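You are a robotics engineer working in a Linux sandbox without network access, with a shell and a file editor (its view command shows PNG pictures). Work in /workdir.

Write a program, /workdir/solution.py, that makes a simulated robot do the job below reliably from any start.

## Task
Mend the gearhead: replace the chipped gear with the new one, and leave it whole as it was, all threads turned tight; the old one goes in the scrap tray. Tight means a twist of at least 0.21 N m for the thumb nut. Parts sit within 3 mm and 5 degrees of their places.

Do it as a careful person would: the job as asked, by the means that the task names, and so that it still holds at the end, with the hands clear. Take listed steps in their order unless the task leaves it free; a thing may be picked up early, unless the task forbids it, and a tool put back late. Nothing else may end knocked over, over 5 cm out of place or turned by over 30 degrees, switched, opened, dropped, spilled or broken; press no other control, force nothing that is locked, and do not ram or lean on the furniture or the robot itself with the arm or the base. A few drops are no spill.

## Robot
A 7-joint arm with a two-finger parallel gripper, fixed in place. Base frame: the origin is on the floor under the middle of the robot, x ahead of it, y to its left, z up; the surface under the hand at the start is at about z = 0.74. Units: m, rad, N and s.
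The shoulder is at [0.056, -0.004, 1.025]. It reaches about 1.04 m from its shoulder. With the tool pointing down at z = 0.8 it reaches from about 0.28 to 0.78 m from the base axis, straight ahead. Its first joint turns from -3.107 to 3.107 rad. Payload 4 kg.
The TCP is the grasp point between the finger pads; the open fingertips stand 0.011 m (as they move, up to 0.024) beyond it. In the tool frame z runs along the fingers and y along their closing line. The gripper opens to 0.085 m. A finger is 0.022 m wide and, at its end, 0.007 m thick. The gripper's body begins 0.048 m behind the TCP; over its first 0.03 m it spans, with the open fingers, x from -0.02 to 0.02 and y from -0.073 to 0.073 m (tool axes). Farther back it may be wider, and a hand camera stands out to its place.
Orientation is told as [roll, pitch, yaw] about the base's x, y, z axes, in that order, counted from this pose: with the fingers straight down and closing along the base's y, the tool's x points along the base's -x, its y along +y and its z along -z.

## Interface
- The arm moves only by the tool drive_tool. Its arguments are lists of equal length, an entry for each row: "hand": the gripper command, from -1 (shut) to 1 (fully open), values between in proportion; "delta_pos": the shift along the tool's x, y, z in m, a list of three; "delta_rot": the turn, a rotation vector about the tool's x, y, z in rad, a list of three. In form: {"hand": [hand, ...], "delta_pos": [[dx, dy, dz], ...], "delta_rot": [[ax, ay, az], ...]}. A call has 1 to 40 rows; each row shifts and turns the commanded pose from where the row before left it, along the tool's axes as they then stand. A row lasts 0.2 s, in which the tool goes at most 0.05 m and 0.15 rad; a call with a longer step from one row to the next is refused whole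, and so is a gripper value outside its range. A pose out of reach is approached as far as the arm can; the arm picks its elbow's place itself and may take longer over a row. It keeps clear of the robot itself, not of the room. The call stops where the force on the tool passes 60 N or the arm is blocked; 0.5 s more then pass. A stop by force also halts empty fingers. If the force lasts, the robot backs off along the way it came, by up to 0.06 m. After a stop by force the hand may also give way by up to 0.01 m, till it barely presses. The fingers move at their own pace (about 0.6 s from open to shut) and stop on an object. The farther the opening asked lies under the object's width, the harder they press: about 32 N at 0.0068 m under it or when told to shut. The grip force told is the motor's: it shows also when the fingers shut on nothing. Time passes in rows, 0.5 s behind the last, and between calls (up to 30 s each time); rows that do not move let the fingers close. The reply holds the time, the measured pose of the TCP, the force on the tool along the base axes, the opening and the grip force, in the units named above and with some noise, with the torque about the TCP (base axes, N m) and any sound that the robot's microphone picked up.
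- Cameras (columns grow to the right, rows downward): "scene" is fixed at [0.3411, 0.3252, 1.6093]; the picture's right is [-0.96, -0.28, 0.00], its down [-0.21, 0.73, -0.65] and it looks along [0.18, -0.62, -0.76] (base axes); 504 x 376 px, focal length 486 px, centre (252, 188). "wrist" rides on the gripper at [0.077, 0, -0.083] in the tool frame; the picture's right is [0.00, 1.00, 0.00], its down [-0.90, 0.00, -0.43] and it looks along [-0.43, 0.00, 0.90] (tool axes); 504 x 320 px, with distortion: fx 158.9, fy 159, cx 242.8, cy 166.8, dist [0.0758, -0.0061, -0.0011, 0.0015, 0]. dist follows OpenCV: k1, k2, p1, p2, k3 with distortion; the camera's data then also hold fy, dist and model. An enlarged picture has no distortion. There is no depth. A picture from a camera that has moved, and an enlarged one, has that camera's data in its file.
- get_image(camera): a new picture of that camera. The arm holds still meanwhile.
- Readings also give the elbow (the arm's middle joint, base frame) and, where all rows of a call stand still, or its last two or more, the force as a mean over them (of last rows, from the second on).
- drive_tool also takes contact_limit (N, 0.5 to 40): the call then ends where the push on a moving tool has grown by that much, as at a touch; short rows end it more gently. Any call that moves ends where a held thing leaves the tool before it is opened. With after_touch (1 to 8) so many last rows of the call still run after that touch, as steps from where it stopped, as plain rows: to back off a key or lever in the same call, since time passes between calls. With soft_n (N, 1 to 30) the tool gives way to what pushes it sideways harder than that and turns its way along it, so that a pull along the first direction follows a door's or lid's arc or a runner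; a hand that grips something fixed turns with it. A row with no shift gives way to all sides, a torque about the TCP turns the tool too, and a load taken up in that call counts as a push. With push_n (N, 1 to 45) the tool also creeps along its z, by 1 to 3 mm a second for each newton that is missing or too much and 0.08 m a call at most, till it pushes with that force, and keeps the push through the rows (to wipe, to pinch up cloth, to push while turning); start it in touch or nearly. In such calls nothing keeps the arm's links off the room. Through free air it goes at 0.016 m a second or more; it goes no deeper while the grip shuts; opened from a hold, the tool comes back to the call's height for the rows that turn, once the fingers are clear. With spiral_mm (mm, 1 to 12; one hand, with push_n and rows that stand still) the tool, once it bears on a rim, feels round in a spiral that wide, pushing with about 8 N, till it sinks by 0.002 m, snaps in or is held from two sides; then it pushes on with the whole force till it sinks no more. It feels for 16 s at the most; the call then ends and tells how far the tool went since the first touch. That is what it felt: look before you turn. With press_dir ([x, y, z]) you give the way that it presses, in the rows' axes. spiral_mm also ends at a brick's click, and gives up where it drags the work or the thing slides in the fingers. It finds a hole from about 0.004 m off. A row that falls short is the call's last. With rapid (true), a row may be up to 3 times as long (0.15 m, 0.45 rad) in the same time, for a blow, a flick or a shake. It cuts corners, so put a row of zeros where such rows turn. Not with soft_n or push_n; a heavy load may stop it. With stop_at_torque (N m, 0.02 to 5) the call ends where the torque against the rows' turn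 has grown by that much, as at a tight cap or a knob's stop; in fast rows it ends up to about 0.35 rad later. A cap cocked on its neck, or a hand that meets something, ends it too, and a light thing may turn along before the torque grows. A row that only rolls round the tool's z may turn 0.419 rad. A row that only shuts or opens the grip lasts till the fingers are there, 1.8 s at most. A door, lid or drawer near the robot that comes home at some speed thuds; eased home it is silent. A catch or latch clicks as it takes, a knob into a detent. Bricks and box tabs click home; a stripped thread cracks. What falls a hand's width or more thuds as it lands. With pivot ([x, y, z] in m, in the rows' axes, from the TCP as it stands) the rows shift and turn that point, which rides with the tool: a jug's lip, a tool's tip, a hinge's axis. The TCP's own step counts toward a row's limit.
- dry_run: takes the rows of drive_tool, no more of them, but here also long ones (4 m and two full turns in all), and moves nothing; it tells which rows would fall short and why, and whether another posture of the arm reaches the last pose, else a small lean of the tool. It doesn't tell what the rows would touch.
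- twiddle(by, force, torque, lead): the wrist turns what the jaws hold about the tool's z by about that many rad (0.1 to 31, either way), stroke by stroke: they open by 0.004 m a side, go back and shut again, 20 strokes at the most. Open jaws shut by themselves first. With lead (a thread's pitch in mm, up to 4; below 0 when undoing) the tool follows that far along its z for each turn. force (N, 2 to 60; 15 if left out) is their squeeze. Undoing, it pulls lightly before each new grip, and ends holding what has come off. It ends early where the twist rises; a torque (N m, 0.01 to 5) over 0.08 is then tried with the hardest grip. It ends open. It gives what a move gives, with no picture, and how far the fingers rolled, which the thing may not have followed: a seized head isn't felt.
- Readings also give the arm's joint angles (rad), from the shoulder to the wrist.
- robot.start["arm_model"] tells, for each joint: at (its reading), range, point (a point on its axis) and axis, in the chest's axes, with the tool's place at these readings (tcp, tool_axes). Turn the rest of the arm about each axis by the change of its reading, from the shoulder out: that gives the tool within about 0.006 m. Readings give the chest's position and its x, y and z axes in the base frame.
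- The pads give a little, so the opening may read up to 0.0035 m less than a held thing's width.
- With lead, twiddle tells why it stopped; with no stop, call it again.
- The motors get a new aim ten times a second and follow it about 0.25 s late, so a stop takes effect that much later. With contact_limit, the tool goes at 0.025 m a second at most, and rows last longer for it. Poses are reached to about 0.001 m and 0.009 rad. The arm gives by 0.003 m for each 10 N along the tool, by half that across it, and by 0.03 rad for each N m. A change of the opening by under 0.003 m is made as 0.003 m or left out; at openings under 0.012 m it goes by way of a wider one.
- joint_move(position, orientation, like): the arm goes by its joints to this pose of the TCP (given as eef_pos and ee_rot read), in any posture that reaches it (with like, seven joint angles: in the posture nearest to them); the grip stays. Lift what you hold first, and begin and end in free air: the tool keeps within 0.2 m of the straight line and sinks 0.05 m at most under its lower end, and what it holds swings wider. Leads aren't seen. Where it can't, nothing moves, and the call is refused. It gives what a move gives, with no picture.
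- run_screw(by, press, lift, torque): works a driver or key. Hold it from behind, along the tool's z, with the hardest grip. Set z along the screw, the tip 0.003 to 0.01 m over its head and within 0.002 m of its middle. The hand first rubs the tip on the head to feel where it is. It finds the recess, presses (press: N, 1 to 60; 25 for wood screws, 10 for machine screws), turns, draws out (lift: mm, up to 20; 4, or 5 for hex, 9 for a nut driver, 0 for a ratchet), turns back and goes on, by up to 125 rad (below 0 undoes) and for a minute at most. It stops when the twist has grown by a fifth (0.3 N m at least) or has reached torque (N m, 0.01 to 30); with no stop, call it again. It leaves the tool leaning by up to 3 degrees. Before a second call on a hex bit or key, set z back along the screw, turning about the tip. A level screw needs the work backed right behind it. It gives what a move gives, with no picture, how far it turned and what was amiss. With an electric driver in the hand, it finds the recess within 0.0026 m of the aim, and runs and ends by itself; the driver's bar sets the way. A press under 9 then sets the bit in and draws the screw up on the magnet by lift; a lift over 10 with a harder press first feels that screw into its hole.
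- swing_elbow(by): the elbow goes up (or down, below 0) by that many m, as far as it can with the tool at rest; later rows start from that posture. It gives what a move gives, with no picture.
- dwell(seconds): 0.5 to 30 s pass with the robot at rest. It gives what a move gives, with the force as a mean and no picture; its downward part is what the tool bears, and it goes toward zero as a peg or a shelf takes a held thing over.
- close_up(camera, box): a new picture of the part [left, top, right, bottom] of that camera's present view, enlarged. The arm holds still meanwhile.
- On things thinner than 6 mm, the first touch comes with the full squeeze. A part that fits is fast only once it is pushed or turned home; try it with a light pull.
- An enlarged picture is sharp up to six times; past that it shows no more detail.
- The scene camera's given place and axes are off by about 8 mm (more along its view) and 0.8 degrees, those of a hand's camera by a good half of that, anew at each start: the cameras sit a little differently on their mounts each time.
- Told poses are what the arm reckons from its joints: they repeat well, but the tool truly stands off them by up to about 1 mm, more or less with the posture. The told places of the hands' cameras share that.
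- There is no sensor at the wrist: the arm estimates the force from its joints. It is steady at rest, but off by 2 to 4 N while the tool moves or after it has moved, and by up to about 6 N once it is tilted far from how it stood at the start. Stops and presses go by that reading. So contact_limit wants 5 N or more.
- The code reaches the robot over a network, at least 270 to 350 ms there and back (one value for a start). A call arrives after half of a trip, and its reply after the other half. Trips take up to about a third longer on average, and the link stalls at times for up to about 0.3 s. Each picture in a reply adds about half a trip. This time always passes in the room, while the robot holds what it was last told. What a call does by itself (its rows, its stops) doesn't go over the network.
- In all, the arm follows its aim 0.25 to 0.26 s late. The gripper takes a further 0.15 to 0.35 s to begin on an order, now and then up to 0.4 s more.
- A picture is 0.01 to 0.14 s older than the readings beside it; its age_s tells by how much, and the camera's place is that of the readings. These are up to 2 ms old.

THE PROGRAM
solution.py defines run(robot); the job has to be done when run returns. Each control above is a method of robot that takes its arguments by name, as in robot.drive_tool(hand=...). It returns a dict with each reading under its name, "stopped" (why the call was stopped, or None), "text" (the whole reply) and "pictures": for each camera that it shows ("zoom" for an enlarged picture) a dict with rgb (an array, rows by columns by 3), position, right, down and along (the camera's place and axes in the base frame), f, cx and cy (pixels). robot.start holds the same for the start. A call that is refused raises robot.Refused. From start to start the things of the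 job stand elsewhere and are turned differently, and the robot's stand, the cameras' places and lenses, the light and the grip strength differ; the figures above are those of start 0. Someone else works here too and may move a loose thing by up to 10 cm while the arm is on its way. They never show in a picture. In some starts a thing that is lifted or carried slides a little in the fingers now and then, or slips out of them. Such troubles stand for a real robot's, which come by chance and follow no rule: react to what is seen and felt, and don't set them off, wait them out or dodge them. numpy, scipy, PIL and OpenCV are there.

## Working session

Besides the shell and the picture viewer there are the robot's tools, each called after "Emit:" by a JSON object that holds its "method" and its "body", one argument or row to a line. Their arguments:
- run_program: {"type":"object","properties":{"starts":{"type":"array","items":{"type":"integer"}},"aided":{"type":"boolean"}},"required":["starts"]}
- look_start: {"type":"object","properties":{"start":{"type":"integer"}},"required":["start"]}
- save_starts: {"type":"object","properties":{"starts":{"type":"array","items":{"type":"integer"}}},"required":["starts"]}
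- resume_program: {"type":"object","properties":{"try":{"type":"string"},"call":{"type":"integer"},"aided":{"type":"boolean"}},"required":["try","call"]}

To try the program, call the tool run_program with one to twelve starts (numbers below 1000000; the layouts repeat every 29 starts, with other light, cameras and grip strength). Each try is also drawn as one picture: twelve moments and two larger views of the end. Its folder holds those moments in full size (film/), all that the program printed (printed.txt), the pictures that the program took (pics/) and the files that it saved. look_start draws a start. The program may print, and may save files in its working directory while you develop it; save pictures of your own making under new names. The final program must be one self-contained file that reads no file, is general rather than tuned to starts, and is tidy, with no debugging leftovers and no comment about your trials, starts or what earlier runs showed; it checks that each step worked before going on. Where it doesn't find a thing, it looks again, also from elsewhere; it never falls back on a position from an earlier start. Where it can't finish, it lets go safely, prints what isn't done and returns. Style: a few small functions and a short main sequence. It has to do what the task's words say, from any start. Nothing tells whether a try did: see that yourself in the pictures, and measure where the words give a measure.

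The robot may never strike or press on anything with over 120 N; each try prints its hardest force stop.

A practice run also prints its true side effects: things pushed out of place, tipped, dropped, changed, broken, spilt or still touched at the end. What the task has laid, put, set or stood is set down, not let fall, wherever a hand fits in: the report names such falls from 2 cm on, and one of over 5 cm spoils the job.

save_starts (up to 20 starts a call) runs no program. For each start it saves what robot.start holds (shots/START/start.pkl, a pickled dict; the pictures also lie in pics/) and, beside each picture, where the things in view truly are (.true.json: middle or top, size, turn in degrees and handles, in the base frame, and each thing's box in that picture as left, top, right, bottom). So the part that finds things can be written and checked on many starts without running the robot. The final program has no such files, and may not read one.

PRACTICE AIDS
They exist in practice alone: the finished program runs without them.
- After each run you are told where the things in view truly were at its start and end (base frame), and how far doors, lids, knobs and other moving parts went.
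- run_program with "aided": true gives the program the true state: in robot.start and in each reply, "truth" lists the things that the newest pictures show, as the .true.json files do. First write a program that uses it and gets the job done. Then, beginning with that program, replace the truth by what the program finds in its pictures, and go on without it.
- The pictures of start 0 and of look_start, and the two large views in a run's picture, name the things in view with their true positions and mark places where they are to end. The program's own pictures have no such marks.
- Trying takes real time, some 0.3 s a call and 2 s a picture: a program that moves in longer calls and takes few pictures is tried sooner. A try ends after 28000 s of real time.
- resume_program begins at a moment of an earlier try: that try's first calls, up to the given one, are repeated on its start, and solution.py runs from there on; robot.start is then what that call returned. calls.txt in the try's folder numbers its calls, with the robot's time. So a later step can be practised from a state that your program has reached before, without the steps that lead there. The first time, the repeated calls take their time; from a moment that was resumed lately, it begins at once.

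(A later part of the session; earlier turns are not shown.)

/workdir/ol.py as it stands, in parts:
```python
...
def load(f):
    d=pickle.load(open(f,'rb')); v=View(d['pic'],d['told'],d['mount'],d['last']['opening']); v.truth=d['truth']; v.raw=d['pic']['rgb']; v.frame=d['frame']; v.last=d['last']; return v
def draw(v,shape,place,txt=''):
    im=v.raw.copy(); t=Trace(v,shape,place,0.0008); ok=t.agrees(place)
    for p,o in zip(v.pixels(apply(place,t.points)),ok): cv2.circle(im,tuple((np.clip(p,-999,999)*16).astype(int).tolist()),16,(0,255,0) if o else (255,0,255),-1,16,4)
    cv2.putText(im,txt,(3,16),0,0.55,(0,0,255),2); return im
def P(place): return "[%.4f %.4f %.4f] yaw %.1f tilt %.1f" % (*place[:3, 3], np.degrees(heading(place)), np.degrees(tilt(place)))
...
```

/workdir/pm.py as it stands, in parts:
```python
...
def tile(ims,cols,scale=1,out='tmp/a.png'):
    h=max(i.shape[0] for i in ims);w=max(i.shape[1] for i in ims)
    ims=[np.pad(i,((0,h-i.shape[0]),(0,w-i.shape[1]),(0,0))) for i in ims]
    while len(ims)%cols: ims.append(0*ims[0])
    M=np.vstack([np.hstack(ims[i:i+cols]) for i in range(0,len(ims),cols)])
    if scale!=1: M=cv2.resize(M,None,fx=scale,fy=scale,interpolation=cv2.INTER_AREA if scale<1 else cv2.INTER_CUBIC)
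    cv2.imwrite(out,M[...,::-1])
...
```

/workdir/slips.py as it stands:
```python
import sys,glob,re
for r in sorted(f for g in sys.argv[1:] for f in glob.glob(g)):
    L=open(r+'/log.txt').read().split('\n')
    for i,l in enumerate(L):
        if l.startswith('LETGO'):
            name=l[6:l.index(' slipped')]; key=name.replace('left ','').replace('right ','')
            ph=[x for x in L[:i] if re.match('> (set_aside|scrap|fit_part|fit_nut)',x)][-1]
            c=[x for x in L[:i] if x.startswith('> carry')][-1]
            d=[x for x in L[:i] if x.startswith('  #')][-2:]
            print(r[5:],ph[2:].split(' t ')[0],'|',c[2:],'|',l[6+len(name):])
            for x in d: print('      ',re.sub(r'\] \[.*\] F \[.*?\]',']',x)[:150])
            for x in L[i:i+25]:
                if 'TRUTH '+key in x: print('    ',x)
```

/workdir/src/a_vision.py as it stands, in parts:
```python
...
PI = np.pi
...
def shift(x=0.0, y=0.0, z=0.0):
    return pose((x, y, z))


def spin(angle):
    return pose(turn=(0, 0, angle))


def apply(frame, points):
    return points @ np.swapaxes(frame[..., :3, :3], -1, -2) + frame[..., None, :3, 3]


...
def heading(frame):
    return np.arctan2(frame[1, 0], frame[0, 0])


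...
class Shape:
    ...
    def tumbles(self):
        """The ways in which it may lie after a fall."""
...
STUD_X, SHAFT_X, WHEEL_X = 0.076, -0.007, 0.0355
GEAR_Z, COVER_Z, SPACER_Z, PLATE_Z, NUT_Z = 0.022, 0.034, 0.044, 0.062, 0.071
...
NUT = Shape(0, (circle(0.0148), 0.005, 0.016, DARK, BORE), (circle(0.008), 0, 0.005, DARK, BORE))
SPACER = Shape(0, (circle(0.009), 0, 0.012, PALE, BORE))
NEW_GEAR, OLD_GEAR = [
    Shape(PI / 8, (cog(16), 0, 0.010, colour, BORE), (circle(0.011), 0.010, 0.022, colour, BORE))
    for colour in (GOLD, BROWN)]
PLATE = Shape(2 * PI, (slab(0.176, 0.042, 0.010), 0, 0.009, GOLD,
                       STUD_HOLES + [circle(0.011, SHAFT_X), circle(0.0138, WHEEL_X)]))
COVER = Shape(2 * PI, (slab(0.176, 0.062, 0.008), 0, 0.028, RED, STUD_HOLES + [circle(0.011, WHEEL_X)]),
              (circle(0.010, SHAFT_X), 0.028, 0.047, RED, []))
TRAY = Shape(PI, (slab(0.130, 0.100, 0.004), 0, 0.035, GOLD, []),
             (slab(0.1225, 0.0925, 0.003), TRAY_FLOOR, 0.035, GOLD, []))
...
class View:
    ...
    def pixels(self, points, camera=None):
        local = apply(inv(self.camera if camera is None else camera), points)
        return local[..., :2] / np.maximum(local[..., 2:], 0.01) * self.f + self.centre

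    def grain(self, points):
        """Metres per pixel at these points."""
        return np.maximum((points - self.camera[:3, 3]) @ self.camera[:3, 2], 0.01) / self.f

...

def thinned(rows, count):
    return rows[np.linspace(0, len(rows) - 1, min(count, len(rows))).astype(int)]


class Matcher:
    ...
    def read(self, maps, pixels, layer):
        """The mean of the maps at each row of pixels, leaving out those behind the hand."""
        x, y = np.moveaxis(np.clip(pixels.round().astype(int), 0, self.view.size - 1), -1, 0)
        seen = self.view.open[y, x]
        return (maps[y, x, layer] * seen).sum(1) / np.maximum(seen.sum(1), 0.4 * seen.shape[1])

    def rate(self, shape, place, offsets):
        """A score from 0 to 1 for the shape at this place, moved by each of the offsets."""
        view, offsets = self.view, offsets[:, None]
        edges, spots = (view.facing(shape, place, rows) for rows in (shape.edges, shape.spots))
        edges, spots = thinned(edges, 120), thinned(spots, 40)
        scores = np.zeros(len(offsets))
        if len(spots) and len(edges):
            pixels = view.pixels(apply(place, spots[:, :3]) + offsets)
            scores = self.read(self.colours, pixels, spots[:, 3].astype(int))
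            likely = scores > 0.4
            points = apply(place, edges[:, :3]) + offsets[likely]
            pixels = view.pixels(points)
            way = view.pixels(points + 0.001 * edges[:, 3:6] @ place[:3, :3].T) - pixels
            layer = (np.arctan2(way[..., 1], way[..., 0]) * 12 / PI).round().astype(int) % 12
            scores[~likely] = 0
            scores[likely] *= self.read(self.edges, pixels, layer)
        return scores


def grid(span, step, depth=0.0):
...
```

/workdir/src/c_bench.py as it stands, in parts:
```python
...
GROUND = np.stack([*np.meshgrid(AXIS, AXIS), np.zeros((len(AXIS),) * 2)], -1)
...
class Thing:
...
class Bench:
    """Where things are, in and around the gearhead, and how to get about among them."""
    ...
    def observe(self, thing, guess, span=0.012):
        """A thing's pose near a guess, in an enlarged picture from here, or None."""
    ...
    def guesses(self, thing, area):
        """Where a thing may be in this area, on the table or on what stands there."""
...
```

```bash
cd /workdir && cat src/d_job.py; cat src/z_dev.py; cat src/x_stats.py; cat ol.py
```

```text
# ---------------------------------------------------------------- handling

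ATTEMPTS = 10
PITCH, THREAD, STROKE, TORQUE = 0.00125, 0.007, 4.2, 0.35


def pick(bench, part):
    """Shut the fingers on a part, and see how it sits in them."""
    arm, tool = bench.arm, bench.grip_on(part)
    arm.opening = part.opening
    bench.travel(tool @ shift(z=-0.02))
    if arm.follow([tool @ shift(z=-0.02), tool], 0.005, contact_limit=9):
        raise Trouble("the fingers met something on the way to it")
    clasp(bench, part)
    part.fell = False
    place = bench.observe(part, part.place)
    if place is None:
        raise Trouble("it is not in the fingers as it should be")
    bench.held, bench.in_hand = part, inv(arm.tool) @ place


def clasp(bench, part):
    if abs(bench.arm.grip(0) - part.width) > 0.005:
        raise Trouble("the fingers missed it")


def righted(in_hand):
    """A held part's pose when the tool leans as far as it can to bring it upright."""
    hung = DOWN @ in_hand
    axis = np.cross(hung[:3, 2], (0, 0, 1))
    angle = min(tilt(hung), 1.0 if hung[0, 2] < 0.3 else 0.5)
    result = pose(turn=axis / max(norm(axis), 1e-9) * angle) @ hung
    return spin(-heading(result)) @ result


def pinches(part):
    """Poses of the tool that pinch a part which lies askew, and the opening that they all need."""
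    shape, tools, widths = part.shape, [], []
    body, axis = apply(part.place, shape.blocks[0]), part.place[:3, 0 if shape.long else 2]
    middle = body.mean(0)
    if shape.long:
        body -= np.outer((body - middle) @ axis, axis)
    every = PI if shape.long else PI / 12 if abs(axis[2]) > 0.95 else PI / 2
    for yaw in np.arctan2(axis[1], axis[0]) + np.arange(0, 2 * PI, every):
        across = (body - middle) @ spin(yaw)[:3, 1]
        touch = min(body[side * across > (side * across).max() - 0.0015, 2].max() for side in (1, -1))
        widths.append(np.ptp(across))
        for lean in (0,) if shape.long else (0, 0.3, 0.55):
            tips = max(touch - 0.014, body[:, 2].min() + 0.0015) + 0.011 * np.sin(lean)
            depth = (middle[2] - tips) / np.cos(lean) - fingertip(widths[-1])
            tools.append(hanging(middle, yaw) @ pose(turn=(0, -lean, 0)) @ shift(z=depth))
    return tools, min(max(widths) + 0.016, WIDEST)


def pinch(bench, part):
    """Take a part that lies askew, in the way that lets it be set down most nearly upright."""
    arm = bench.arm
    tools, arm.opening = pinches(part)
    tool = bench.easiest(tools, arm.opening, part, lambda tool: 6 * tilt(righted(inv(tool) @ part.place)))
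    bench.travel(tool @ shift(z=-0.03))
    if arm.follow([tool @ shift(z=-0.03), tool], 0.003, contact_limit=7):
        arm.lift(0.002)
    if arm.grip(0) < 0.004:
        raise Trouble("the fingers missed it")
    bench.held, bench.in_hand = part, inv(arm.tool) @ part.place


def check_grip(bench):
    """See whether the held part has slid in the fingers, and note how it sits now."""
    part, tool = bench.held, bench.arm.tool
    expected = tool @ bench.in_hand
    view = bench.arm.look_at(part.shape, expected, 0.01)
    agreement, place = refine(view, part.shape, expected, LEVEL)
    if agreement < part.sure or apart(place, expected) > 0.0008:
        agreement, place = fit(view, part.shape, [expected], 0.012, 0.012)
    if agreement < part.sure:
        raise Trouble("it has shifted too far in the fingers")
    bench.in_hand = inv(tool) @ place


def carry(bench, targets):
    """Bring the held part over the easiest of these places. Gives the place that it chose."""
    arm = bench.arm
    tools = [arm.leaned(target @ inv(bench.in_hand), target[:3, 3], 0.05) for target in targets]
    tool = bench.easiest(tools, min(arm.reading["opening"] + 0.02, WIDEST))
    exit_y = np.copysign(EXIT_Y, bench.local(arm.aim)[1] + bench.local(tool)[1] - 0.02)
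    stops = [shift(*bench.frame[:3, 1] * (exit_y - bench.local(at)[1])) @ at
             for at in (arm.aim, tool) if bench.on_gearhead(at) and apart(arm.aim, tool) > 0.03]
    bench.travel(*stops, tool)
    return tool @ bench.in_hand


def height_over(bench, target):
    """How high the held part's lowest point is over a target."""
    points = apply(bench.arm.tool @ bench.in_hand, bench.held.shape.points)
    return points[:, 2].min() - target[2, 3]


def lower(bench, target, slack=0.0025):
    """Lower the held part till it touches. Tells whether that is at the target's height."""
    bench.arm.lift(-height_over(bench, target) - 0.008, 0.002, contact_limit=7)
    return height_over(bench, target) < slack


def release(bench):
    part, bench.held = bench.held, None
    part.place = bench.arm.tool @ bench.in_hand
    bench.arm.grip(min(bench.arm.reading["opening"] + 0.02, WIDEST))


def turned(part, place):
    """A place, at each of the turns that are as good as one another for this part."""
    return [place @ spin(angle) for angle in np.arange(0, 2 * PI, part.shape.period or PI / 12)]


def put(bench, spots):
    """Set the held part down on the easiest of these spots, and draw the hand back. Tells if it did."""
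    rest = bench.held.shape.resting(righted(bench.in_hand))
    carry(bench, [spot @ rest for spot in spots])
    slack = 0.007 + 0.015 * np.sin(tilt(bench.arm.aim @ DOWN))
    if not (lower(bench, spots[0], slack) or lower(bench, spots[0], slack)):
        return False
    release(bench)
    bench.arm.follow([bench.arm.aim @ shift(z=-0.03)], 0.01)
    return True


def set_down(bench):
    """Set the held part on a free piece of the table."""
    part, tried = bench.held, []
    for spot in bench.free_spots(part):
        if len(tried) < 3 and all(apart(spot, other) > 0.08 for other in tried):
            tried.append(spot)
            if put(bench, turned(part, spot) + [spot @ spin(PI)]):
                return
    raise Trouble("there is no room for it on the table")


def work_in(bench, attempt):
    """Press a part that is held up, twisting it to and fro or feeling round for its pins."""
    arm, shape = bench.arm, bench.held.shape
    twist = shape.period / 2 if shape.period < 1 else 0.0015 / shape.radius
    if attempt % 2:
        arm.drive([arm.aim] * 2, push_n=9, spiral_mm=3)
    else:
        arm.drive([arm.aim @ spin(twist * np.sin(k * PI / 8)) for k in range(17)], push_n=9)


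def insert(bench, seat):
    """Put the held part over its pins and down into its seat."""
    seat = carry(bench, turned(bench.held, seat))
    for attempt in range(4):
        if attempt % 2 == 0:
            bench.travel(seat @ inv(bench.in_hand))
            check_grip(bench)
            bench.travel(seat @ inv(bench.in_hand))
            if lower(bench, seat):
                return release(bench)
        work_in(bench, attempt)
        if lower(bench, seat):
            return release(bench)
    raise Trouble("it does not go into its seat")


def take_nut(bench, nut, height, joint):
    """Grip a nut on its stud, with the wrist wound back to this angle for a stroke."""
    arm = bench.arm
    tool = nut.seat @ hanging((0, 0, height + nut.tips + fingertip(nut.width)), 0)
    tool = tool @ spin(arm.last_joint(tool) - joint)
    if apart(arm.aim, tool) < 0.004 and arm.aim[2, 3] < tool[2, 3] + 0.015:
        arm.grip(nut.width + 0.012)
        arm.roll(arm.reading["joint angles"][6] - joint)
        arm.follow([tool])
    else:
        arm.opening = nut.opening
        bench.travel(tool)
        if arm.follow([tool], 0.005, contact_limit=9):
            raise Trouble("the fingers met something on the way to it")
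    clasp(bench, nut)


def comes_off(arm):
    """Pull lightly at what the fingers hold."""
    start = arm.tool
    if arm.lift(0.009, 0.0015, contact_limit=7) or arm.tool[2, 3] < start[2, 3] + 0.005:
        arm.follow([start])
        return False
    return True


def unscrew(bench, nut):
    """Undo a nut stroke by stroke, and keep hold of it when it comes off."""
    arm, height = bench.arm, nut.place[2, 3] - nut.seat[2, 3]
    for _ in range(14):
        take_nut(bench, nut, height, -STROKE / 2)
        arm.roll(-STROKE)
        height = min(height + PITCH * STROKE / (2 * PI), THREAD)
        nut.place = nut.seat @ shift(z=height)
        in_hand = inv(arm.tool) @ nut.place
        if height > THREAD - 0.0015 and comes_off(arm):
            bench.held, bench.in_hand = nut, in_hand
            return
    raise Trouble("it does not come off")


def screw_down(bench, nut):
    """Run a nut down its stud, and tighten it till it stands the torque without turning."""
    arm, height = bench.arm, min(nut.place[2, 3] - nut.seat[2, 3], THREAD)
    caught = False
    for _ in range(12):
        take_nut(bench, nut, height, STROKE / 2)
        if caught and height < 0.0018:
            break
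        arm.lift(-0.0015)
        arm.roll(STROKE, stop_at_torque=TORQUE)
        if caught or not comes_off(arm):
            caught, height = True, height - PITCH * STROKE / (2 * PI)
        else:
            arm.lift(-0.012, 0.0015, contact_limit=7)
    for _ in range(6):
        arm.reading = arm.robot.twiddle(by=20, force=30, lead=PITCH * 1000, torque=TORQUE)
        arm.aim, nut.place = arm.tool, nut.seat
        if "rose to the torque" in (arm.reading["stopped"] or "") and arm.reading["fingers rolled"] < 0.1:
            return arm.grip(nut.opening)
    raise Trouble("it does not come tight")


def holding(bench):
    return bench.held and not bench.arm.slipped and bench.arm.reading["opening"] > 0.004


def let_go(bench):
    """Empty the hand safely, whatever it was doing."""
    arm = bench.arm
    if holding(bench):
        with suppress(Trouble):
            set_down(bench)
    if holding(bench):
        with suppress(Trouble):
            lower(bench, bench.frame)
            release(bench)
    opening = arm.reading["opening"]
    if bench.held:
        part, bench.held = bench.held, None
        fallen = at_height(arm.tool @ bench.in_hand, bench.table)
        part.place, opening = part.seat if apart(fallen, part.seat) < 0.015 else fallen, part.width
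    arm.grip(min(opening + 0.012, WIDEST))
    arm.slipped = False
    bench.survey()


# ---------------------------------------------------------------- the job

def persist(bench, part, done, act):
    """Find a part and act on it, again and again till it is seen to be as it should."""
    for _ in range(ATTEMPTS):
        try:
            bench.locate(part)
            if done():
                return
            if tilt(part.place) < ASKEW:
                act()
            else:
                pinch(bench, part)
                set_down(bench)
        except Trouble as trouble:
            print(f"The {part.name}: {trouble}.")
            part.fell = True
            let_go(bench)
    raise Trouble(f"the {part.name} would not go where it should")


def note_seat(bench, part):
    """Take the place of a part, as it sits in the gearhead, for its seat."""
    if not bench.inspect(part, part.seat) or not part.seated():
        part.place = part.seat
    part.seat = part.place


def take(bench, part):
    if part.shape is NUT and part.seated(THREAD + 0.004):
        unscrew(bench, part)
    else:
        pick(bench, part)


def set_aside(bench, part):
    def act():
        take(bench, part)
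        set_down(bench)

    note_seat(bench, part)
    persist(bench, part, lambda: tilt(part.place) == 0 and not bench.on_gearhead(part.place), act)


def scrap(bench, gear, tray):
    def done():
        bench.locate(tray)
        return (np.abs((inv(tray.place) @ gear.place)[:3, 3]) < (0.05, 0.035, 0.025)).all()

    def act():
        bench.locate(gear)
        pick(bench, gear)
        if not put(bench, turned(gear, tray.place @ shift(z=TRAY_FLOOR))):
            raise Trouble("it does not reach the floor of the tray")

    note_seat(bench, gear)
    persist(bench, gear, done, act)


def fit_part(bench, part):
    def act():
        pick(bench, part)
        insert(bench, part.seat)

    persist(bench, part, part.seated, act)


def fit_nut(bench, nut):
    tightened = []

    def act():
        tightened.clear()
        if not nut.seated(THREAD + 0.004):
            pick(bench, nut)
            insert(bench, nut.seat @ shift(z=THREAD))
        screw_down(bench, nut)
        tightened.append(nut)

    persist(bench, nut, lambda: tightened and nut.seated(), act)


def mend(arm, to_do):
    """Do the job, striking each step off the list when it is done."""
    nuts = [Thing(f"{side} thumb nut", NUT, 0.72, 0.03, 0.003) for side in ("left", "right")]
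    plate = Thing("guide plate", PLATE, 0.62, 0.042, 0.0015)
    cover = Thing("gear cover", COVER, 0.58, 0.062, 0.008)
    spacer = Thing("spacer bush", SPACER, 0.72, 0.018, 0.002)
    old = Thing("chipped gear", OLD_GEAR, 0.62, 0.021, 0.0135)
    new = Thing("new gear", NEW_GEAR, 0.68, 0.021, 0.0135)
    tray = Thing("scrap tray", TRAY, 0.55)
    bench = Bench(arm, [*nuts, plate, cover, spacer, old, new, tray])
    for part, x, z in ((nuts[0], -STUD_X, NUT_Z), (nuts[1], STUD_X, NUT_Z), (plate, 0, PLATE_Z),
                       (cover, 0, COVER_Z), (spacer, SHAFT_X, SPACER_Z), (old, SHAFT_X, GEAR_Z)):
        part.place = part.seat = bench.frame @ shift(x, 0, z)
    bench.survey()
    bench.locate(tray)
    bench.locate(new)
    for part in (*nuts, plate, cover, spacer):
        set_aside(bench, part)
    to_do.pop(0)
    scrap(bench, old, tray)
    to_do.pop(0)
    new.seat = old.seat
    for part in (new, spacer, cover, plate):
        fit_part(bench, part)
    to_do.pop(0)
    for nut in reversed(nuts):
        fit_nut(bench, nut)
    to_do.pop(0)


def run(robot):
    arm = Arm(robot)
    to_do = ["take the gearhead apart", "put the chipped gear in the scrap tray",
             "build the gearhead up with the new gear", "tighten the thumb nuts"]
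    try:
        mend(arm, to_do)
        print("The gearhead is mended.")
    except (Trouble, Lost, robot.Refused) as trouble:
        print(f"Stopped: {trouble}. Not done: {'; '.join(to_do)}.")
    with suppress(Trouble, robot.Refused):
        arm.lift(max(TABLE_Z + 0.2 - arm.aim[2, 3], 0))


# ---------------------------------------------------------------- dev logging
import pickle, time, traceback, sys
_LOG = open("log.txt", "w", buffering=1)
_S = dict(n=0, truth=[], pic=None, reading=None, t=0, bench=None, npic=0)
np.set_printoptions(precision=4, suppress=True, linewidth=200)


def L(*a):
    print(*a, file=_LOG)


def P(place):
    if place is None:
        return "None"
    return "[%.4f %.4f %.4f] yaw %.1f tilt %.1f" % (*place[:3, 3], np.degrees(heading(place)), np.degrees(tilt(place)))


class Proxy:
    def __init__(self, robot):
        self._r, self.start, self.Refused = robot, robot.start, robot.Refused
        _S["reading"] = robot.start

    def __getattr__(self, name):
        def call(**k):
            try:
                r = getattr(self._r, name)(**k)
            except self._r.Refused as e:
                L("  REFUSED", name, e)
                raise
            _S["n"] += 1
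            if name == "twiddle":
                L("   keys", [a for a in r], r.get("fingers rolled"))
                if "fingers rolled" not in r and "fingers rolled: " in r["text"]:
                    r["fingers rolled"] = float(r["text"].split("fingers rolled: ")[1].split()[0])
            if "eef_pos" in r:
                _S["reading"] = r
                opts = {a: b for a, b in k.items() if a not in ("hand", "delta_pos", "delta_rot")}
                extra = [l for l in r["text"].split("\n") if not l.startswith(("t:", "eef_pos", "ee_rot", "contact_force", "moment", "opening", "grip_force", "joint angles", "elbow", "chest", "joints allow", "mean force", "stopped"))]
                L("  #%d" % _S["n"], name[:5], len(k.get("hand", [])), "t", r["t"], r["eef_pos"], r["ee_rot"], "F", r["contact_force"], "o", r["opening"], "g", r["grip_force"], "j7", r["joint angles"][-1], opts or "", (r["stopped"] or "")[:120], extra or "")
            if r.get("pictures"):
                _S["truth"], _S["npic"] = r.get("truth") or [], _S["n"]
                _S["pic"] = pic = list(r["pictures"].values())[0]
                b = _S["bench"]
                pickle.dump(dict(pic=pic, last={a: v for a, v in _S["reading"].items() if a != "pictures"}, truth=_S["truth"],
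                                 mount=_S["arm"].mount, told=_S["arm"].told_mount, frame=b and b.frame), open("p%04d.pkl" % _S["n"], "wb"))
                L("  #%d" % _S["n"], name, k.get("box"))
            return r
        return call


def overlay(view, shape, place, txt):
    im = _S["pic"]["rgb"].copy()
    t = Trace(view, shape, place, 0.0008)
    for p, o in zip(view.pixels(apply(place, t.points)), t.agrees(place)):
        cv2.circle(im, tuple((np.clip(p, -999, 999) * 16).astype(int).tolist()), 16, (0, 255, 0) if o else (255, 0, 255), -1, 16, 4)
    cv2.putText(im, "%d %s" % (_S["npic"], txt), (3, 16), 0, 0.55, (0, 0, 255), 2)
    cv2.imwrite("o%04d.png" % _S["npic"], im[..., ::-1])


_NAMES = {id(NUT): "thumb nut", id(SPACER): "spacer bush", id(NEW_GEAR): "new gear", id(OLD_GEAR): "chipped gear", id(PLATE): "guide plate", id(COVER): "gear cover", id(TRAY): "scrap tray", id(GEARHEAD): "gear cover"}


def truth_of(shape, place):
    ts = [t for t in _S["truth"] if t["name"] == _NAMES[id(shape)]]
    if not ts:
        return ""
    t = min(ts, key=lambda t: norm(np.array(t.get("centre", t.get("top")))[:2] - place[:2, 3]))
    c = np.array(t.get("centre", t.get("top")))
    return "| truth %s foot %s yaw %s tilt %s err %s" % (c[:2], t.get("foot_top_z", [0])[0], t["yaw"], t.get("tilt"), ((place[:2, 3] - c[:2]) * 1000).round(1))


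_fit = fit


def fit(view, shape, guesses, span, depth, give=FREE):
    t = time.process_time()
    q, place = _fit(view, shape, guesses, span, depth, give)
    L("   FIT", _NAMES[id(shape)], "%.2f" % q, P(place), truth_of(shape, place), "cpu %.1f" % (time.process_time() - t))
    overlay(view, shape, place, "%s %.2f" % (_NAMES[id(shape)], q))
    return q, place


def traced(owner, name, show=None):
    f = owner[name] if isinstance(owner, dict) else getattr(owner, name)

    def g(*a, **k):
        L(">", name, *[x.name for x in a if isinstance(x, Thing)], "t", _S["reading"]["t"], "call", _S["n"])
        try:
            r = f(*a, **k)
        except Trouble as e:
            L("<", name, "TROUBLE", e)
            raise
        if show:
            L("<", name, show(r, *a))
        return r
    if isinstance(owner, dict):
        owner[name] = g
    else:
        setattr(owner, name, g)


def _held(r, bench, *a):
    place = bench.arm.tool @ bench.in_hand
    return "in hand " + P(DOWN @ bench.in_hand) + " at " + P(place) + " " + truth_of(bench.held.shape, place)


for _n in "take_nut set_down insert unscrew screw_down let_go set_aside scrap fit_part fit_nut work_in release note_seat".split():
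    if _n in globals():
        traced(globals(), _n)
traced(globals(), "pick", _held)
traced(globals(), "check_grip", _held)
traced(globals(), "carry", lambda r, *a: P(r))
traced(globals(), "lower", lambda r, b, t: "%s over %.4f" % (r, height_over(b, t)))
traced(globals(), "comes_off", lambda r, *a: r)
traced(globals(), "find_gearhead", lambda r, *a: P(r) + truth_of(GEARHEAD, r))
traced(globals(), "calibrate", lambda r, *a: "%.2f %s %s mount %s %s" % (r[0], P(r[1]), truth_of(GEARHEAD, r[1]), (inv(a[2]) @ r[2])[:3, 3] * 1000, turn_of(inv(a[2]) @ r[2]) * 1000))
traced(globals(), "measure_gearhead", lambda r, *a: P(r))
traced(Bench, "observe", lambda r, b, t, *a: P(r) + (truth_of(t.shape, r) if r is not None else ""))
traced(Bench, "locate")
traced(Bench, "guesses", lambda r, *a: [P(p) for p in r])


def _surveyed(r, b):
    im = np.dstack([b.bare * 120, b.clear * 120, np.clip((b.relief(0) - b.table) * 2500, 0, 255)]).astype(np.uint8)
    cv2.imwrite("s%04d.png" % _S["n"], im[::-1])
    for t in _S["truth"]:
        if "centre" in t and t["name"] not in ("leaflet", "dressing wheel", "drive pinion"):
            L("   TRUTH", t["name"], b.local(shift(*t["centre"])), "yaw", t["yaw"], "tilt", t.get("tilt"), t.get("foot_top_z"))
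    L("   hand at", b.local(b.arm.tool))
    return b.bare.sum()


traced(Bench, "survey", _surveyed)
_init, _ainit = Bench.__init__, Arm.__init__


def _binit(self, *a):
    _init(self, *a)
    _S["bench"] = self


def _arminit(self, *a):
    _S["arm"] = self
    _ainit(self, *a)


Bench.__init__, Arm.__init__ = _binit, _arminit
_run = run


def run(robot):
    try:
        _run(Proxy(robot))
    except Exception:
        L(traceback.format_exc())
        print(traceback.format_exc()[-1200:])
    print("t", _S["reading"]["t"], "calls", _S["n"], "cpu %.0f" % time.process_time())


_screw_down, _locate, _let_go = screw_down, Bench.locate, let_go


def _nut_yaw(bench, nut):
    bench.arm.look_at(NUT, nut.seat, 0.01)
    return truth_of(NUT, nut.seat)


def screw_down(bench, nut):
    _screw_down(bench, nut)
    L("SKID before", _nut_yaw(bench, nut))
    bench.arm.grip(0)
    bench.arm.drive([bench.arm.aim @ spin(0.1 * k) for k in range(1, 8)])
    bench.arm.grip(nut.opening)
    L("SKID after", _nut_yaw(bench, nut))


def let_go(bench):
    if bench.held:
        L("LETGO", bench.held.name, "slipped", bench.arm.slipped, "local", bench.local(bench.arm.tool @ bench.in_hand))
    _let_go(bench)


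def locate(self, thing):
    try:
        _locate(self, thing)
    except Trouble as e:
        if "not found" in str(e):
            raise RuntimeError(str(e)) from None
        raise


Bench.locate = locate
import sys,glob,pickle,time,re
exec(open('src/a_vision.py').read())
from pm import tile
np.set_printoptions(precision=4,suppress=True,linewidth=200)
def load(f):
    d=pickle.load(open(f,'rb')); v=View(d['pic'],d['told'],d['mount'],d['last']['opening']); v.truth=d['truth']; v.raw=d['pic']['rgb']; v.frame=d['frame']; v.last=d['last']; return v
def draw(v,shape,place,txt=''):
    im=v.raw.copy(); t=Trace(v,shape,place,0.0008); ok=t.agrees(place)
    for p,o in zip(v.pixels(apply(place,t.points)),ok): cv2.circle(im,tuple((np.clip(p,-999,999)*16).astype(int).tolist()),16,(0,255,0) if o else (255,0,255),-1,16,4)
    cv2.putText(im,txt,(3,16),0,0.55,(0,0,255),2); return im
def P(place): return "[%.4f %.4f %.4f] yaw %.1f tilt %.1f" % (*place[:3, 3], np.degrees(heading(place)), np.degrees(tilt(place)))
def fits(run,name):
    n=None
    for l in open(run+'/log.txt'):
        m=re.match(r'\s+#(\d+) close_up',l)
        if m: n=int(m[1])
        m=re.match(r'\s+FIT '+name+r' ([\d.]+) \[(\S+) (\S+) (\S+)\] yaw (\S+)',l)
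        if m: yield run+'/p%04d.pkl'%n,float(m[1]),pose([float(m[i]) for i in(2,3,4)],(0,0,np.radians(float(m[5]))))
```

View /workdir/start0/pics/000_scene.png

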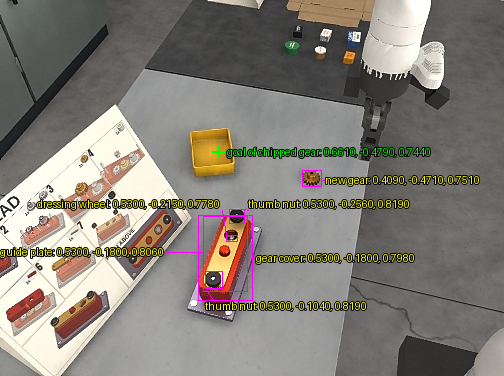

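```bash
cd /workdir && ls runs | tail -20; ls runs/011_start58 | head -20; grep -n "TROUBLE\|LETGO" runs/011_start58/log.txt | head; tail -60 runs/011_start58/log.txt | cut -c1-220; cat ov.py pm.py
```

```text
009_start0
009_start12
009_start2
009_start5
010_start29
010_start31
010_start34
010_start41
011_start58
011_start59
011_start60
011_start61
011_start62
011_start64
011_start65
011_start66
011_start67
011_start68
011_start69
011_start71
calls.txt
film
film.png
log.txt
o0004.png
o0014.png
o0022.png
o0023.png
o0024.png
o0026.png
o0031.png
o0032.png
o0034.png
o0036.png
o0038.png
o0094.png
o0097.png
o0099.png
o0155.png
o0158.png
460:< carry TROUBLE it slipped out of the fingers
461:LETGO chipped gear slipped True local [-0.008   0.0013  0.0595]
686:< lower TROUBLE it slipped out of the fingers
687:< insert TROUBLE it slipped out of the fingers
688:LETGO guide plate slipped True local [ 0.0024 -0.0015  0.0918]
944:< locate TROUBLE the guide plate was not found
   FIT guide plate 0.16 [0.7261 -0.5165 0.7291] yaw -30.5 tilt 4.0 | truth [ 0.54 -0.18] foot 0.801 yaw -85.0 tilt 41 err [ 186.1 -336.5] cpu 0.2
   FIT guide plate 0.11 [0.7232 -0.5141 0.7396] yaw -29.0 tilt 0.0 | truth [ 0.54 -0.18] foot 0.801 yaw -85.0 tilt 41 err [ 183.2 -334.1] cpu 0.1
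< observe None
> observe guide plate t 751.6 call 371
  #372 close_up [201, 0, 387, 118]
   FIT guide plate 0.15 [0.6758 -0.4390 0.7332] yaw 17.6 tilt 4.1 | truth [ 0.54 -0.18] foot 0.801 yaw -85.0 tilt 41 err [ 135.8 -259. ] cpu 0.3
   FIT guide plate 0.15 [0.6764 -0.4371 0.7396] yaw 19.5 tilt 0.0 | truth [ 0.54 -0.18] foot 0.801 yaw -85.0 tilt 41 err [ 136.4 -257.1] cpu 0.1
< observe None
  #373 drive 15 t 760.4 [0.4323, 0.2215, 1.0595] [-0.003, 0.0, 3.142] F [-0.7, -0.7, 1.6] o 0.0851 g 0.0 j7 -0.332   
> guesses guide plate t 760.4 call 373
  #374 close_up [135, 41, 350, 177]
< guesses []
  #375 drive 5 t 763.4 [0.6183, 0.2156, 1.0594] [-0.002, -0.004, -3.14] F [0.2, -0.1, -0.3] o 0.0851 g 0.1 j7 -0.173   
> guesses guide plate t 763.4 call 375
  #376 close_up [126, 29, 352, 172]
< guesses []
  #377 drive 21 t 770.3 [0.3865, -0.5093, 1.0604] [-0.002, 0.0, 3.141] F [-0.5, 0.7, -1.7] o 0.0851 g 0.1 j7 1.199   
> guesses guide plate t 770.3 call 377
  #378 close_up [157, 3, 408, 163]
< guesses []
  #379 drive 4 t 773.8 [0.4838, -0.4315, 1.0594] [-0.002, 0.0, 3.141] F [-1.4, -0.9, 0.2] o 0.0851 g 0.0 j7 0.998   
> guesses guide plate t 773.8 call 379
  #380 close_up [239, 0, 470, 146]
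< guesses ['[0.7030 -0.5316 0.7396] yaw -51.2 tilt 0.0', '[0.6730 -0.4776 0.7396] yaw -24.0 tilt 0.0', '[0.6250 -0.4476 0.7396] yaw -74.5 tilt 0.0']
> observe guide plate t 773.8 call 380
  #381 close_up [249, 0, 373, 79]
   FIT guide plate 0.27 [0.7100 -0.5289 0.7308] yaw -49.6 tilt 6.9 | truth [ 0.54 -0.18] foot 0.801 yaw -85.0 tilt 41 err [ 170.  -348.9] cpu 0.2
< observe None
> observe guide plate t 773.8 call 381
  #382 close_up [214, 0, 335, 77]
   FIT guide plate 0.27 [0.6748 -0.4818 0.7408] yaw -24.8 tilt 1.7 | truth [ 0.54 -0.18] foot 0.801 yaw -85.0 tilt 41 err [ 134.8 -301.8] cpu 0.3
   FIT guide plate 0.31 [0.6749 -0.4818 0.7396] yaw -24.9 tilt 0.0 | truth [ 0.54 -0.18] foot 0.801 yaw -85.0 tilt 41 err [ 134.9 -301.8] cpu 0.1
< observe None
> observe guide plate t 773.8 call 382
  #383 close_up [194, 6, 309, 79]
   FIT guide plate 0.25 [0.6299 -0.4591 0.7504] yaw -65.6 tilt 5.9 | truth [ 0.54 -0.18] foot 0.801 yaw -85.0 tilt 41 err [  89.9 -279.1] cpu 0.3
< observe None
< locate TROUBLE the guide plate was not found
Traceback (most recent call last):
  File "solution.py", line 1293, in run
    _run(Proxy(robot))
    ~~~~^^^^^^^^^^^^^^
  File "solution.py", line 1133, in run
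    mend(arm, to_do)
    ~~~~^^^^^^^^^^^^
  File "solution.py", line 1121, in mend
    fit_part(bench, part)
    ~~~~~~~~^^^^^^^^^^^^^
  File "solution.py", line 1229, in g
    r = f(*a, **k)
  File "solution.py", line 1081, in fit_part
    persist(bench, part, part.seated, act)
    ~~~~~~~^^^^^^^^^^^^^^^^^^^^^^^^^^^^^^^
  File "solution.py", line 1024, in persist
    bench.locate(part)
    ~~~~~~~~~~~~^^^^^^
  File "solution.py", line 1328, in locate
    raise RuntimeError(str(e)) from None
RuntimeError: the guide plate was not found

import sys,glob,cv2
from pm import tile
fs=[f for g in sys.argv[3:] for f in sorted(glob.glob(g))]
tile([cv2.imread(f)[...,::-1] for f in fs],int(sys.argv[1]),float(sys.argv[2]))
import sys,glob,pickle,cv2,numpy as np
def tile(ims,cols,scale=1,out='tmp/a.png'):
    h=max(i.shape[0] for i in ims);w=max(i.shape[1] for i in ims)
    ims=[np.pad(i,((0,h-i.shape[0]),(0,w-i.shape[1]),(0,0))) for i in ims]
    while len(ims)%cols: ims.append(0*ims[0])
    M=np.vstack([np.hstack(ims[i:i+cols]) for i in range(0,len(ims),cols)])
    if scale!=1: M=cv2.resize(M,None,fx=scale,fy=scale,interpolation=cv2.INTER_AREA if scale<1 else cv2.INTER_CUBIC)
    cv2.imwrite(out,M[...,::-1])
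if __name__=='__main__':
    ims=[]
    for g in sys.argv[3:]:
        for f in sorted(glob.glob(g)):
            im=pickle.load(open(f,'rb'))['pic']['rgb'].copy(); cv2.putText(im,f.split('start')[1][:-4],(3,16),0,0.55,(0,255,0),1); ims.append(im)
    tile(ims,int(sys.argv[1]),float(sys.argv[2]))
```

```bash
cd /workdir && sed -n 686,740p runs/011_start58/log.txt | cut -c1-200; python3 pm.py 3 0.8 runs/011_start58/p030[3-9].pkl runs/011_start58/p031[0-3].pkl
```

```text
< lower TROUBLE it slipped out of the fingers
< insert TROUBLE it slipped out of the fingers
LETGO guide plate slipped True local [ 0.0024 -0.0015  0.0918]
> let_go t 644.6 call 300
  #301 drive 1 t 646.6 [0.5294, -0.1822, 0.855] [0.007, 0.0, 1.574] F [-1.0, -1.2, 0.4] o 0.0541 g 0.0 j7 -0.578   
> survey t 646.6 call 301
  #302 drive 1 t 647.6 [0.5281, -0.1814, 0.8574] [0.007, 0.0, 1.574] F [-1.1, -0.3, 0.1] o 0.0541 g 0.0 j7 -0.578   
  #303 drive 13 t 651.0 [0.4714, -0.0778, 1.0559] [0.0, 0.003, 3.134] F [-1.2, -0.5, 0.0] o 0.0541 g 0.0 j7 0.41   
  #304 close_up [0, 0, 504, 320]
   TRUTH new gear [-0.0065 -0.0014  0.0334] yaw 67.0 tilt 0 [0.762, 0.784]
   TRUTH gear cover [ 0.0005 -0.0004  0.0584] yaw -90.0 tilt 0 [0.774, 0.823]
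   TRUTH guide plate [0.0005 0.0086 0.0814] yaw -85.0 tilt 41 [0.801, 0.84]
   TRUTH thumb nut [-0.0754 -0.1044  0.0084] yaw 37.0 tilt 0 [0.74, 0.756]
   TRUTH thumb nut [ 0.0596 -0.1053  0.0084] yaw 49.0 tilt 0 [0.74, 0.756]
   TRUTH chipped gear [0.2984 0.1289 0.0154] yaw -43.0 tilt 0 [0.744, 0.766]
   hand at [-0.1017 -0.0601  0.3163]
< survey 38684
> locate guide plate t 651.0 call 304
  #305 drive 13 t 655.0 [0.5308, -0.1793, 0.889] [0.002, 0.004, 1.564] F [1.4, -0.7, 0.4] o 0.0851 g 0.0 j7 -0.632   
> observe guide plate t 655.0 call 305
  #306 close_up [89, 43, 389, 234]
   FIT guide plate 0.46 [0.5416 -0.1725 0.7892] yaw -85.1 tilt 1.7 | truth [ 0.54 -0.18] foot 0.801 yaw -85.0 tilt 41 err [1.6 7.5] cpu 0.2
< observe None
  #307 drive 5 t 657.5 [0.5304, -0.1792, 1.0581] [-0.002, -0.002, 1.563] F [0.1, 0.5, 0.3] o 0.0851 g 0.1 j7 -0.77   
> guesses guide plate t 657.5 call 307
  #308 close_up [131, 38, 350, 178]
< guesses ['[0.5433 -0.1434 0.7396] yaw 93.3 tilt 0.0', '[0.5493 -0.2034 0.7396] yaw 101.1 tilt 0.0', '[0.5433 -0.0774 0.7396] yaw 85.5 tilt 0.0']
> observe guide plate t 657.5 call 308
  #309 close_up [171, 92, 300, 174]
   FIT guide plate 0.41 [0.5401 -0.1457 0.7607] yaw 94.8 tilt 4.5 | truth [ 0.54 -0.18] foot 0.801 yaw -85.0 tilt 41 err [ 0.1 34.3] cpu 0.4
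< observe None
> observe guide plate t 657.5 call 309
  #310 close_up [157, 58, 306, 153]
   FIT guide plate 0.43 [0.5441 -0.1921 0.7577] yaw 94.9 tilt 3.5 | truth [ 0.54 -0.18] foot 0.801 yaw -85.0 tilt 41 err [  4.1 -12.1] cpu 0.4
< observe None
> observe guide plate t 657.5 call 310
  #311 close_up [183, 123, 294, 194]
   FIT guide plate 0.17 [0.5419 -0.0814 0.7218] yaw 92.9 tilt 2.1 | truth [ 0.54 -0.18] foot 0.801 yaw -85.0 tilt 41 err [ 1.9 98.6] cpu 0.3
   FIT guide plate 0.15 [0.5351 -0.0870 0.7396] yaw 97.1 tilt 0.0 | truth [ 0.54 -0.18] foot 0.801 yaw -85.0 tilt 41 err [-4.9 93. ] cpu 0.1
< observe None
  #312 drive 3 t 663.5 [0.4315, -0.1788, 1.0585] [0.0, -0.004, 1.563] F [1.0, -0.1, 0.6] o 0.0851 g 0.0 j7 -0.698   
> guesses guide plate t 663.5 call 312
  #313 close_up [131, 38, 350, 177]
< guesses ['[0.5634 -0.1374 0.7396] yaw 95.0 tilt 0.0', '[0.5634 -0.0774 0.7396] yaw 88.8 tilt 0.0', '[0.5634 -0.1914 0.7396] yaw -82.3 tilt 0.0']
> observe guide plate t 663.5 call 313
  #314 close_up [123, 95, 250, 176]
   FIT guide plate 0.24 [0.5711 -0.1361 0.7225] yaw 92.9 tilt 5.0 | truth [ 0.54 -0.18] foot 0.801 yaw -85.0 tilt 41 err [31.1 43.9] cpu 0.4
   FIT guide plate 0.19 [0.5656 -0.1426 0.7396] yaw 91.4 tilt 0.0 | truth [ 0.54 -0.18] foot 0.801 yaw -85.0 tilt 41 err [25.6 37.4] cpu 0.1
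< observe None
> observe guide plate t 663.5 call 314
  #315 close_up [135, 123, 247, 194]
   FIT guide plate 0.21 [0.5688 -0.0893 0.7264] yaw 89.6 tilt 3.4 | truth [ 0.54 -0.18] foot 0.801 yaw -85.0 tilt 41 err [28.8 90.7] cpu 0.3
   FIT guide plate 0.18 [0.5638 -0.0954 0.7396] yaw 90.0 tilt 0.0 | truth [ 0.54 -0.18] foot 0.801 yaw -85.0 tilt 41 err [23.8 84.6] cpu 0.1
< observe None
> observe guide plate t 663.5 call 315
```

View /workdir/tmp/a.png

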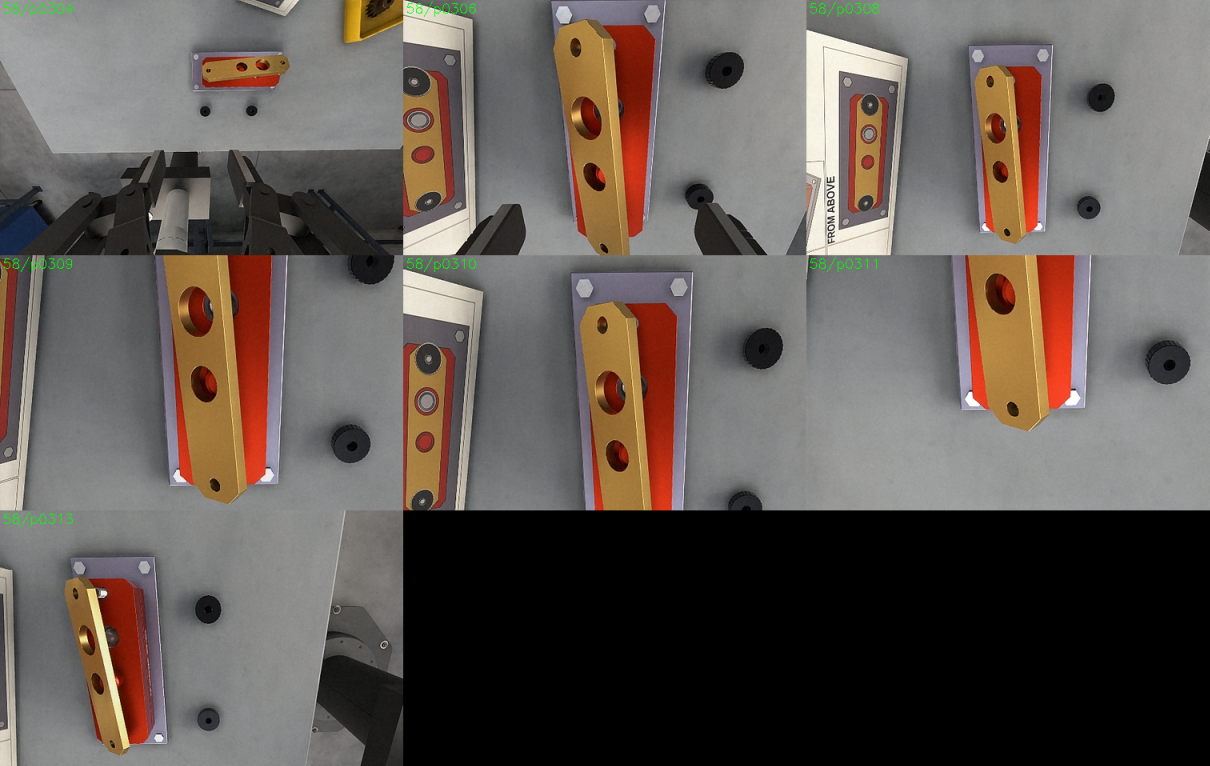

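```bash
cd /workdir && cat > ob.py <<'EOF'
# offline bench
exec(open('ol.py').read())
exec(open('src/b_arm.py').read()); exec(open('src/c_bench.py').read()); exec(open('src/d_job.py').read())
class FakeArm:
    def look(self,*a): return self.view
    def look_at(self,*a): return self.view
def things():
    return dict(nut=Thing("nut", NUT, 0.72, 0.03, 0.003),plate=Thing("guide plate", PLATE, 0.62, 0.042, 0.0015),cover=Thing("gear cover", COVER, 0.58, 0.062, 0.008),spacer=Thing("spacer bush", SPACER, 0.72, 0.018, 0.002),
      old=Thing("chipped gear", OLD_GEAR, 0.62, 0.021, 0.0135),new=Thing("new gear", NEW_GEAR, 0.68, 0.021, 0.0135),tray=Thing("scrap tray", TRAY, 0.55))
def bench_for(v,T):
    b=Bench.__new__(Bench); b.arm=FakeArm(); b.arm.view=v; b.things=list(T.values()); b.frame=v.frame; b.table=v.frame[2,3]; b.yaw=heading(b.frame)+PI; b.held=None
    b.bare=b.clear=np.ones(GROUND.shape[:2],bool)
    for k,x,z in (('nut',-STUD_X,NUT_Z),('plate',0,PLATE_Z),('cover',0,COVER_Z),('spacer',SHAFT_X,SPACER_Z),('old',SHAFT_X,GEAR_Z),('new',SHAFT_X,GEAR_Z)):
        T[k].seat=b.frame@shift(x,0,z)
    return b
EOF
cat > t1.py <<'EOF'
exec(open('ob.py').read())
ims=[]
for f in ('p0308','p0313'):
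    v=load('runs/011_start58/%s.pkl'%f); T=things(); b=bench_for(v,T); T['cover'].place=T['cover'].seat
    p=T['plate']; p.fell=True
    t=time.time(); print(len(PLATE.tumbles()),time.time()-t)
    t=time.time(); gs=b.guesses(p,v.frame@shift(0.002,0,0)@spin(PI/2)); print('guesses',time.time()-t,[P(g) for g in gs])
    for g in gs[:3]:
        t=time.time(); r=b.observe(p,g,0.02); print(time.time()-t, r is not None and P(r))
        ims.append(draw(v,PLATE,g if r is None else r,str(r is not None)))
tile(ims,3,0.8)
EOF
python3 t1.py
```

```text
2464 0.1979231834411621
guesses 18.071929454803467 ['[0.5269 -0.1891 0.8537] yaw 97.4 tilt 90.0', '[0.5358 -0.1879 0.8537] yaw 97.4 tilt 90.0', '[0.5358 -0.1319 0.8440] yaw 97.4 tilt 90.0', '[0.5269 -0.1331 0.8440] yaw 97.4 tilt 90.0', '[0.5478 -0.2006 0.8465] yaw 97.4 tilt 43.2']
5.479053735733032 False
5.084153652191162 False
6.207016944885254 [0.5343 -0.1377 0.8315] yaw -85.1 tilt 90.6
2464 0.1043550968170166
guesses 14.974086046218872 ['[0.5201 -0.1886 0.8430] yaw 85.9 tilt 72.8', '[0.5201 -0.1259 0.8326] yaw 97.4 tilt 72.2', '[0.5358 -0.2015 0.8537] yaw 103.1 tilt 90.0', '[0.5358 -0.1035 0.8537] yaw 103.1 tilt 90.0', '[0.5440 -0.1816 0.8081] yaw 91.6 tilt 18.0']
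4.342500448226929 False
4.4699387550354 False
6.351022481918335 False
```

```bash
cd /workdir && python3 slips.py 'runs/011_*' | cut -c1-220; python3 slips.py 'runs/010_*' | cut -c1-220
```

```text
011_start58 scrap chipped gear scrap tray | carry t 464.7 call 214 |  slipped True local [-0.008   0.0013  0.0595]
         #214 close_up [180, 150, 300, 226]
         #215 drive 5 t 467.9 [0.5317, -0.1722, 0.837] o 0.0 g 23.4 j7 -1.189 {'contact_limit': 20} stopped in row 4: the held thing left the tool; the comma
        TRUTH chipped gear [-0.0065 -0.0024  0.0334] yaw -91.0 tilt 0 [0.762, 0.784]
011_start58 fit_part guide plate | carry t 631.5 call 294 |  slipped True local [ 0.0024 -0.0015  0.0918]
         #299 drive 2 t 642.3 [0.5309, -0.1802, 0.8586] o 0.0421 g 41.4 j7 -0.579   
         #300 drive 21 t 644.6 [0.5293, -0.1824, 0.8554] o 0.0 g 31.5 j7 -0.574 {'contact_limit': 7} stopped in row 6: the held thing left the tool; the comm
        TRUTH guide plate [0.0005 0.0086 0.0814] yaw -85.0 tilt 41 [0.801, 0.84]
011_start59 fit_nut right thumb nut | carry t 657.9 call 299 |  slipped True local [ 0.0748 -0.0928  0.0627]
         #300 drive 3 t 660.6 [0.1428, -0.5044, 0.7927] o 0.0304 g 32.8 j7 -0.827 {'contact_limit': 20}  
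         #301 drive 11 t 662.2 [0.163, -0.5257, 0.8294] o 0.0 g 26.4 j7 -0.866  stopped in row 5: the held thing left the tool; the commanded pose is now the
        TRUTH thumb nut [-0.0754 -0.1208  0.0085] yaw 4.0 tilt 0 [0.74, 0.756]
        TRUTH thumb nut [ 0.0745 -0.1109  0.0085] yaw 10.0 tilt 0 [0.74, 0.756]
011_start61 set_aside left thumb nut | carry t 203.0 call 86 |  slipped True local [-0.0746 -0.1025  0.0441]
         #87 drive 1 t 204.2 [0.4064, -0.4846, 0.8619] o 0.0301 g 43.3 j7 2.126 {'contact_limit': 20}  
         #88 drive 36 t 209.1 [0.3349, -0.4131, 0.8109] o 0.0 g 35.6 j7 0.346  stopped in row 21: the held thing left the tool; the commanded pose is now the
        TRUTH thumb nut [-0.0731 -0.1009  0.0083] yaw 147.0 tilt 0 [0.74, 0.756]
        TRUTH thumb nut [ 0.0753 -0.0002  0.0793] yaw -135.0 tilt 0 [0.811, 0.827]
011_start61 set_aside guide plate | carry t 403.9 call 170 |  slipped True local [-0.224   0.0668  0.0353]
         #171 drive 4 t 407.3 [0.3532, -0.5387, 0.8593] o 0.0418 g 43.3 j7 -1.297 {'contact_limit': 20}  
         #172 drive 23 t 411.9 [0.5588, -0.427, 0.7988] o 0.0081 g 2.9 j7 -1.655  stopped in row 19: the held thing left the tool; the commanded pose is now 
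        TRUTH guide plate [-0.1929  0.0693  0.0043] yaw -135.0 tilt 0 [0.74, 0.749]
011_start64 set_aside guide plate | carry t 391.9 call 174 |  slipped True local [-0.2059  0.0891  0.1471]
         #175 drive 4 t 394.9 [0.5282, -0.1811, 0.8591] o 0.042 g 34.4 j7 -1.211 {'contact_limit': 20}  
         #176 drive 32 t 400.9 [0.6172, 0.0263, 0.9104] o 0.0 g 19.4 j7 0.604  stopped in row 26: the held thing left the tool; the commanded pose is now the
        TRUTH guide plate [-0.1878  0.0874  0.0045] yaw 49.0 tilt 0 [0.74, 0.749]
011_start67 set_aside gear cover | carry t 434.2 call 189 |  slipped True local [-0.      0.0002  0.0949]
         #189 close_up [0, 0, 487, 309]
         #190 drive 7 t 438.5 [0.3535, -0.5375, 0.8609] o 0.0 g 27.3 j7 -1.269 {'contact_limit': 20} stopped in row 7: the held thing left the tool; the comm
        TRUTH gear cover [ 0.0004 -0.0012  0.059 ] yaw -135.0 tilt 0 [0.774, 0.823]
```

```bash
cd /workdir && python3 - <<'EOF'
s=open('src/a_vision.py').read()
s=s.replace('''        """A score from 0 to 1 for the shape at this place, moved by each of the offsets."""
''','''        """A score from 0 to 1 for the shape at this place, moved by each of the offsets.

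        A narrow outline fits many things, so it counts for less.
        """
''')
s=s.replace('''            scores[likely] *= self.read(self.edges, pixels, layer)
        return scores
''','''            scores[likely] *= self.read(self.edges, pixels, layer)
        seen = view.pixels(apply(place, shape.blocks[0])) * view.grain(place[:3, 3])
        return scores * min(area(seen) / area(shape.blocks[0][:, :2]), 1) ** 0.4
''')
s=s.replace('''def thinned(rows, count):''','''def area(points):
    return cv2.contourArea(cv2.convexHull(points.astype("f4")))


def thinned(rows, count):''')
open('src/a_vision.py','w').write(s)
EOF
python3 t1.py
```

```text
2464 0.10331869125366211
guesses 18.464308738708496 ['[0.5478 -0.2006 0.8465] yaw 97.4 tilt 43.2', '[0.5286 -0.1033 0.8465] yaw 97.4 tilt 43.2', '[0.5418 -0.1029 0.8503] yaw 97.4 tilt 58.0', '[0.5440 -0.1809 0.8194] yaw 91.6 tilt 19.9', '[0.5348 -0.1828 0.8693] yaw 91.6 tilt 58.0']
6.422155141830444 False
6.063270092010498 False
7.802439451217651 False
2464 0.10418915748596191
guesses 20.65075993537903 ['[0.5427 -0.1816 0.8139] yaw 91.6 tilt 36.0', '[0.5214 -0.1036 0.8465] yaw 103.1 tilt 43.2', '[0.5358 -0.2015 0.8537] yaw 103.1 tilt 90.0', '[0.5355 -0.1034 0.8528] yaw 97.4 tilt 73.8', '[0.5200 -0.1405 0.8537] yaw 103.1 tilt 90.0']
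7.930797576904297 [0.5384 -0.1799 0.8185] yaw -85.5 tilt 41.4
5.471019506454468 False
6.910571336746216 False
```

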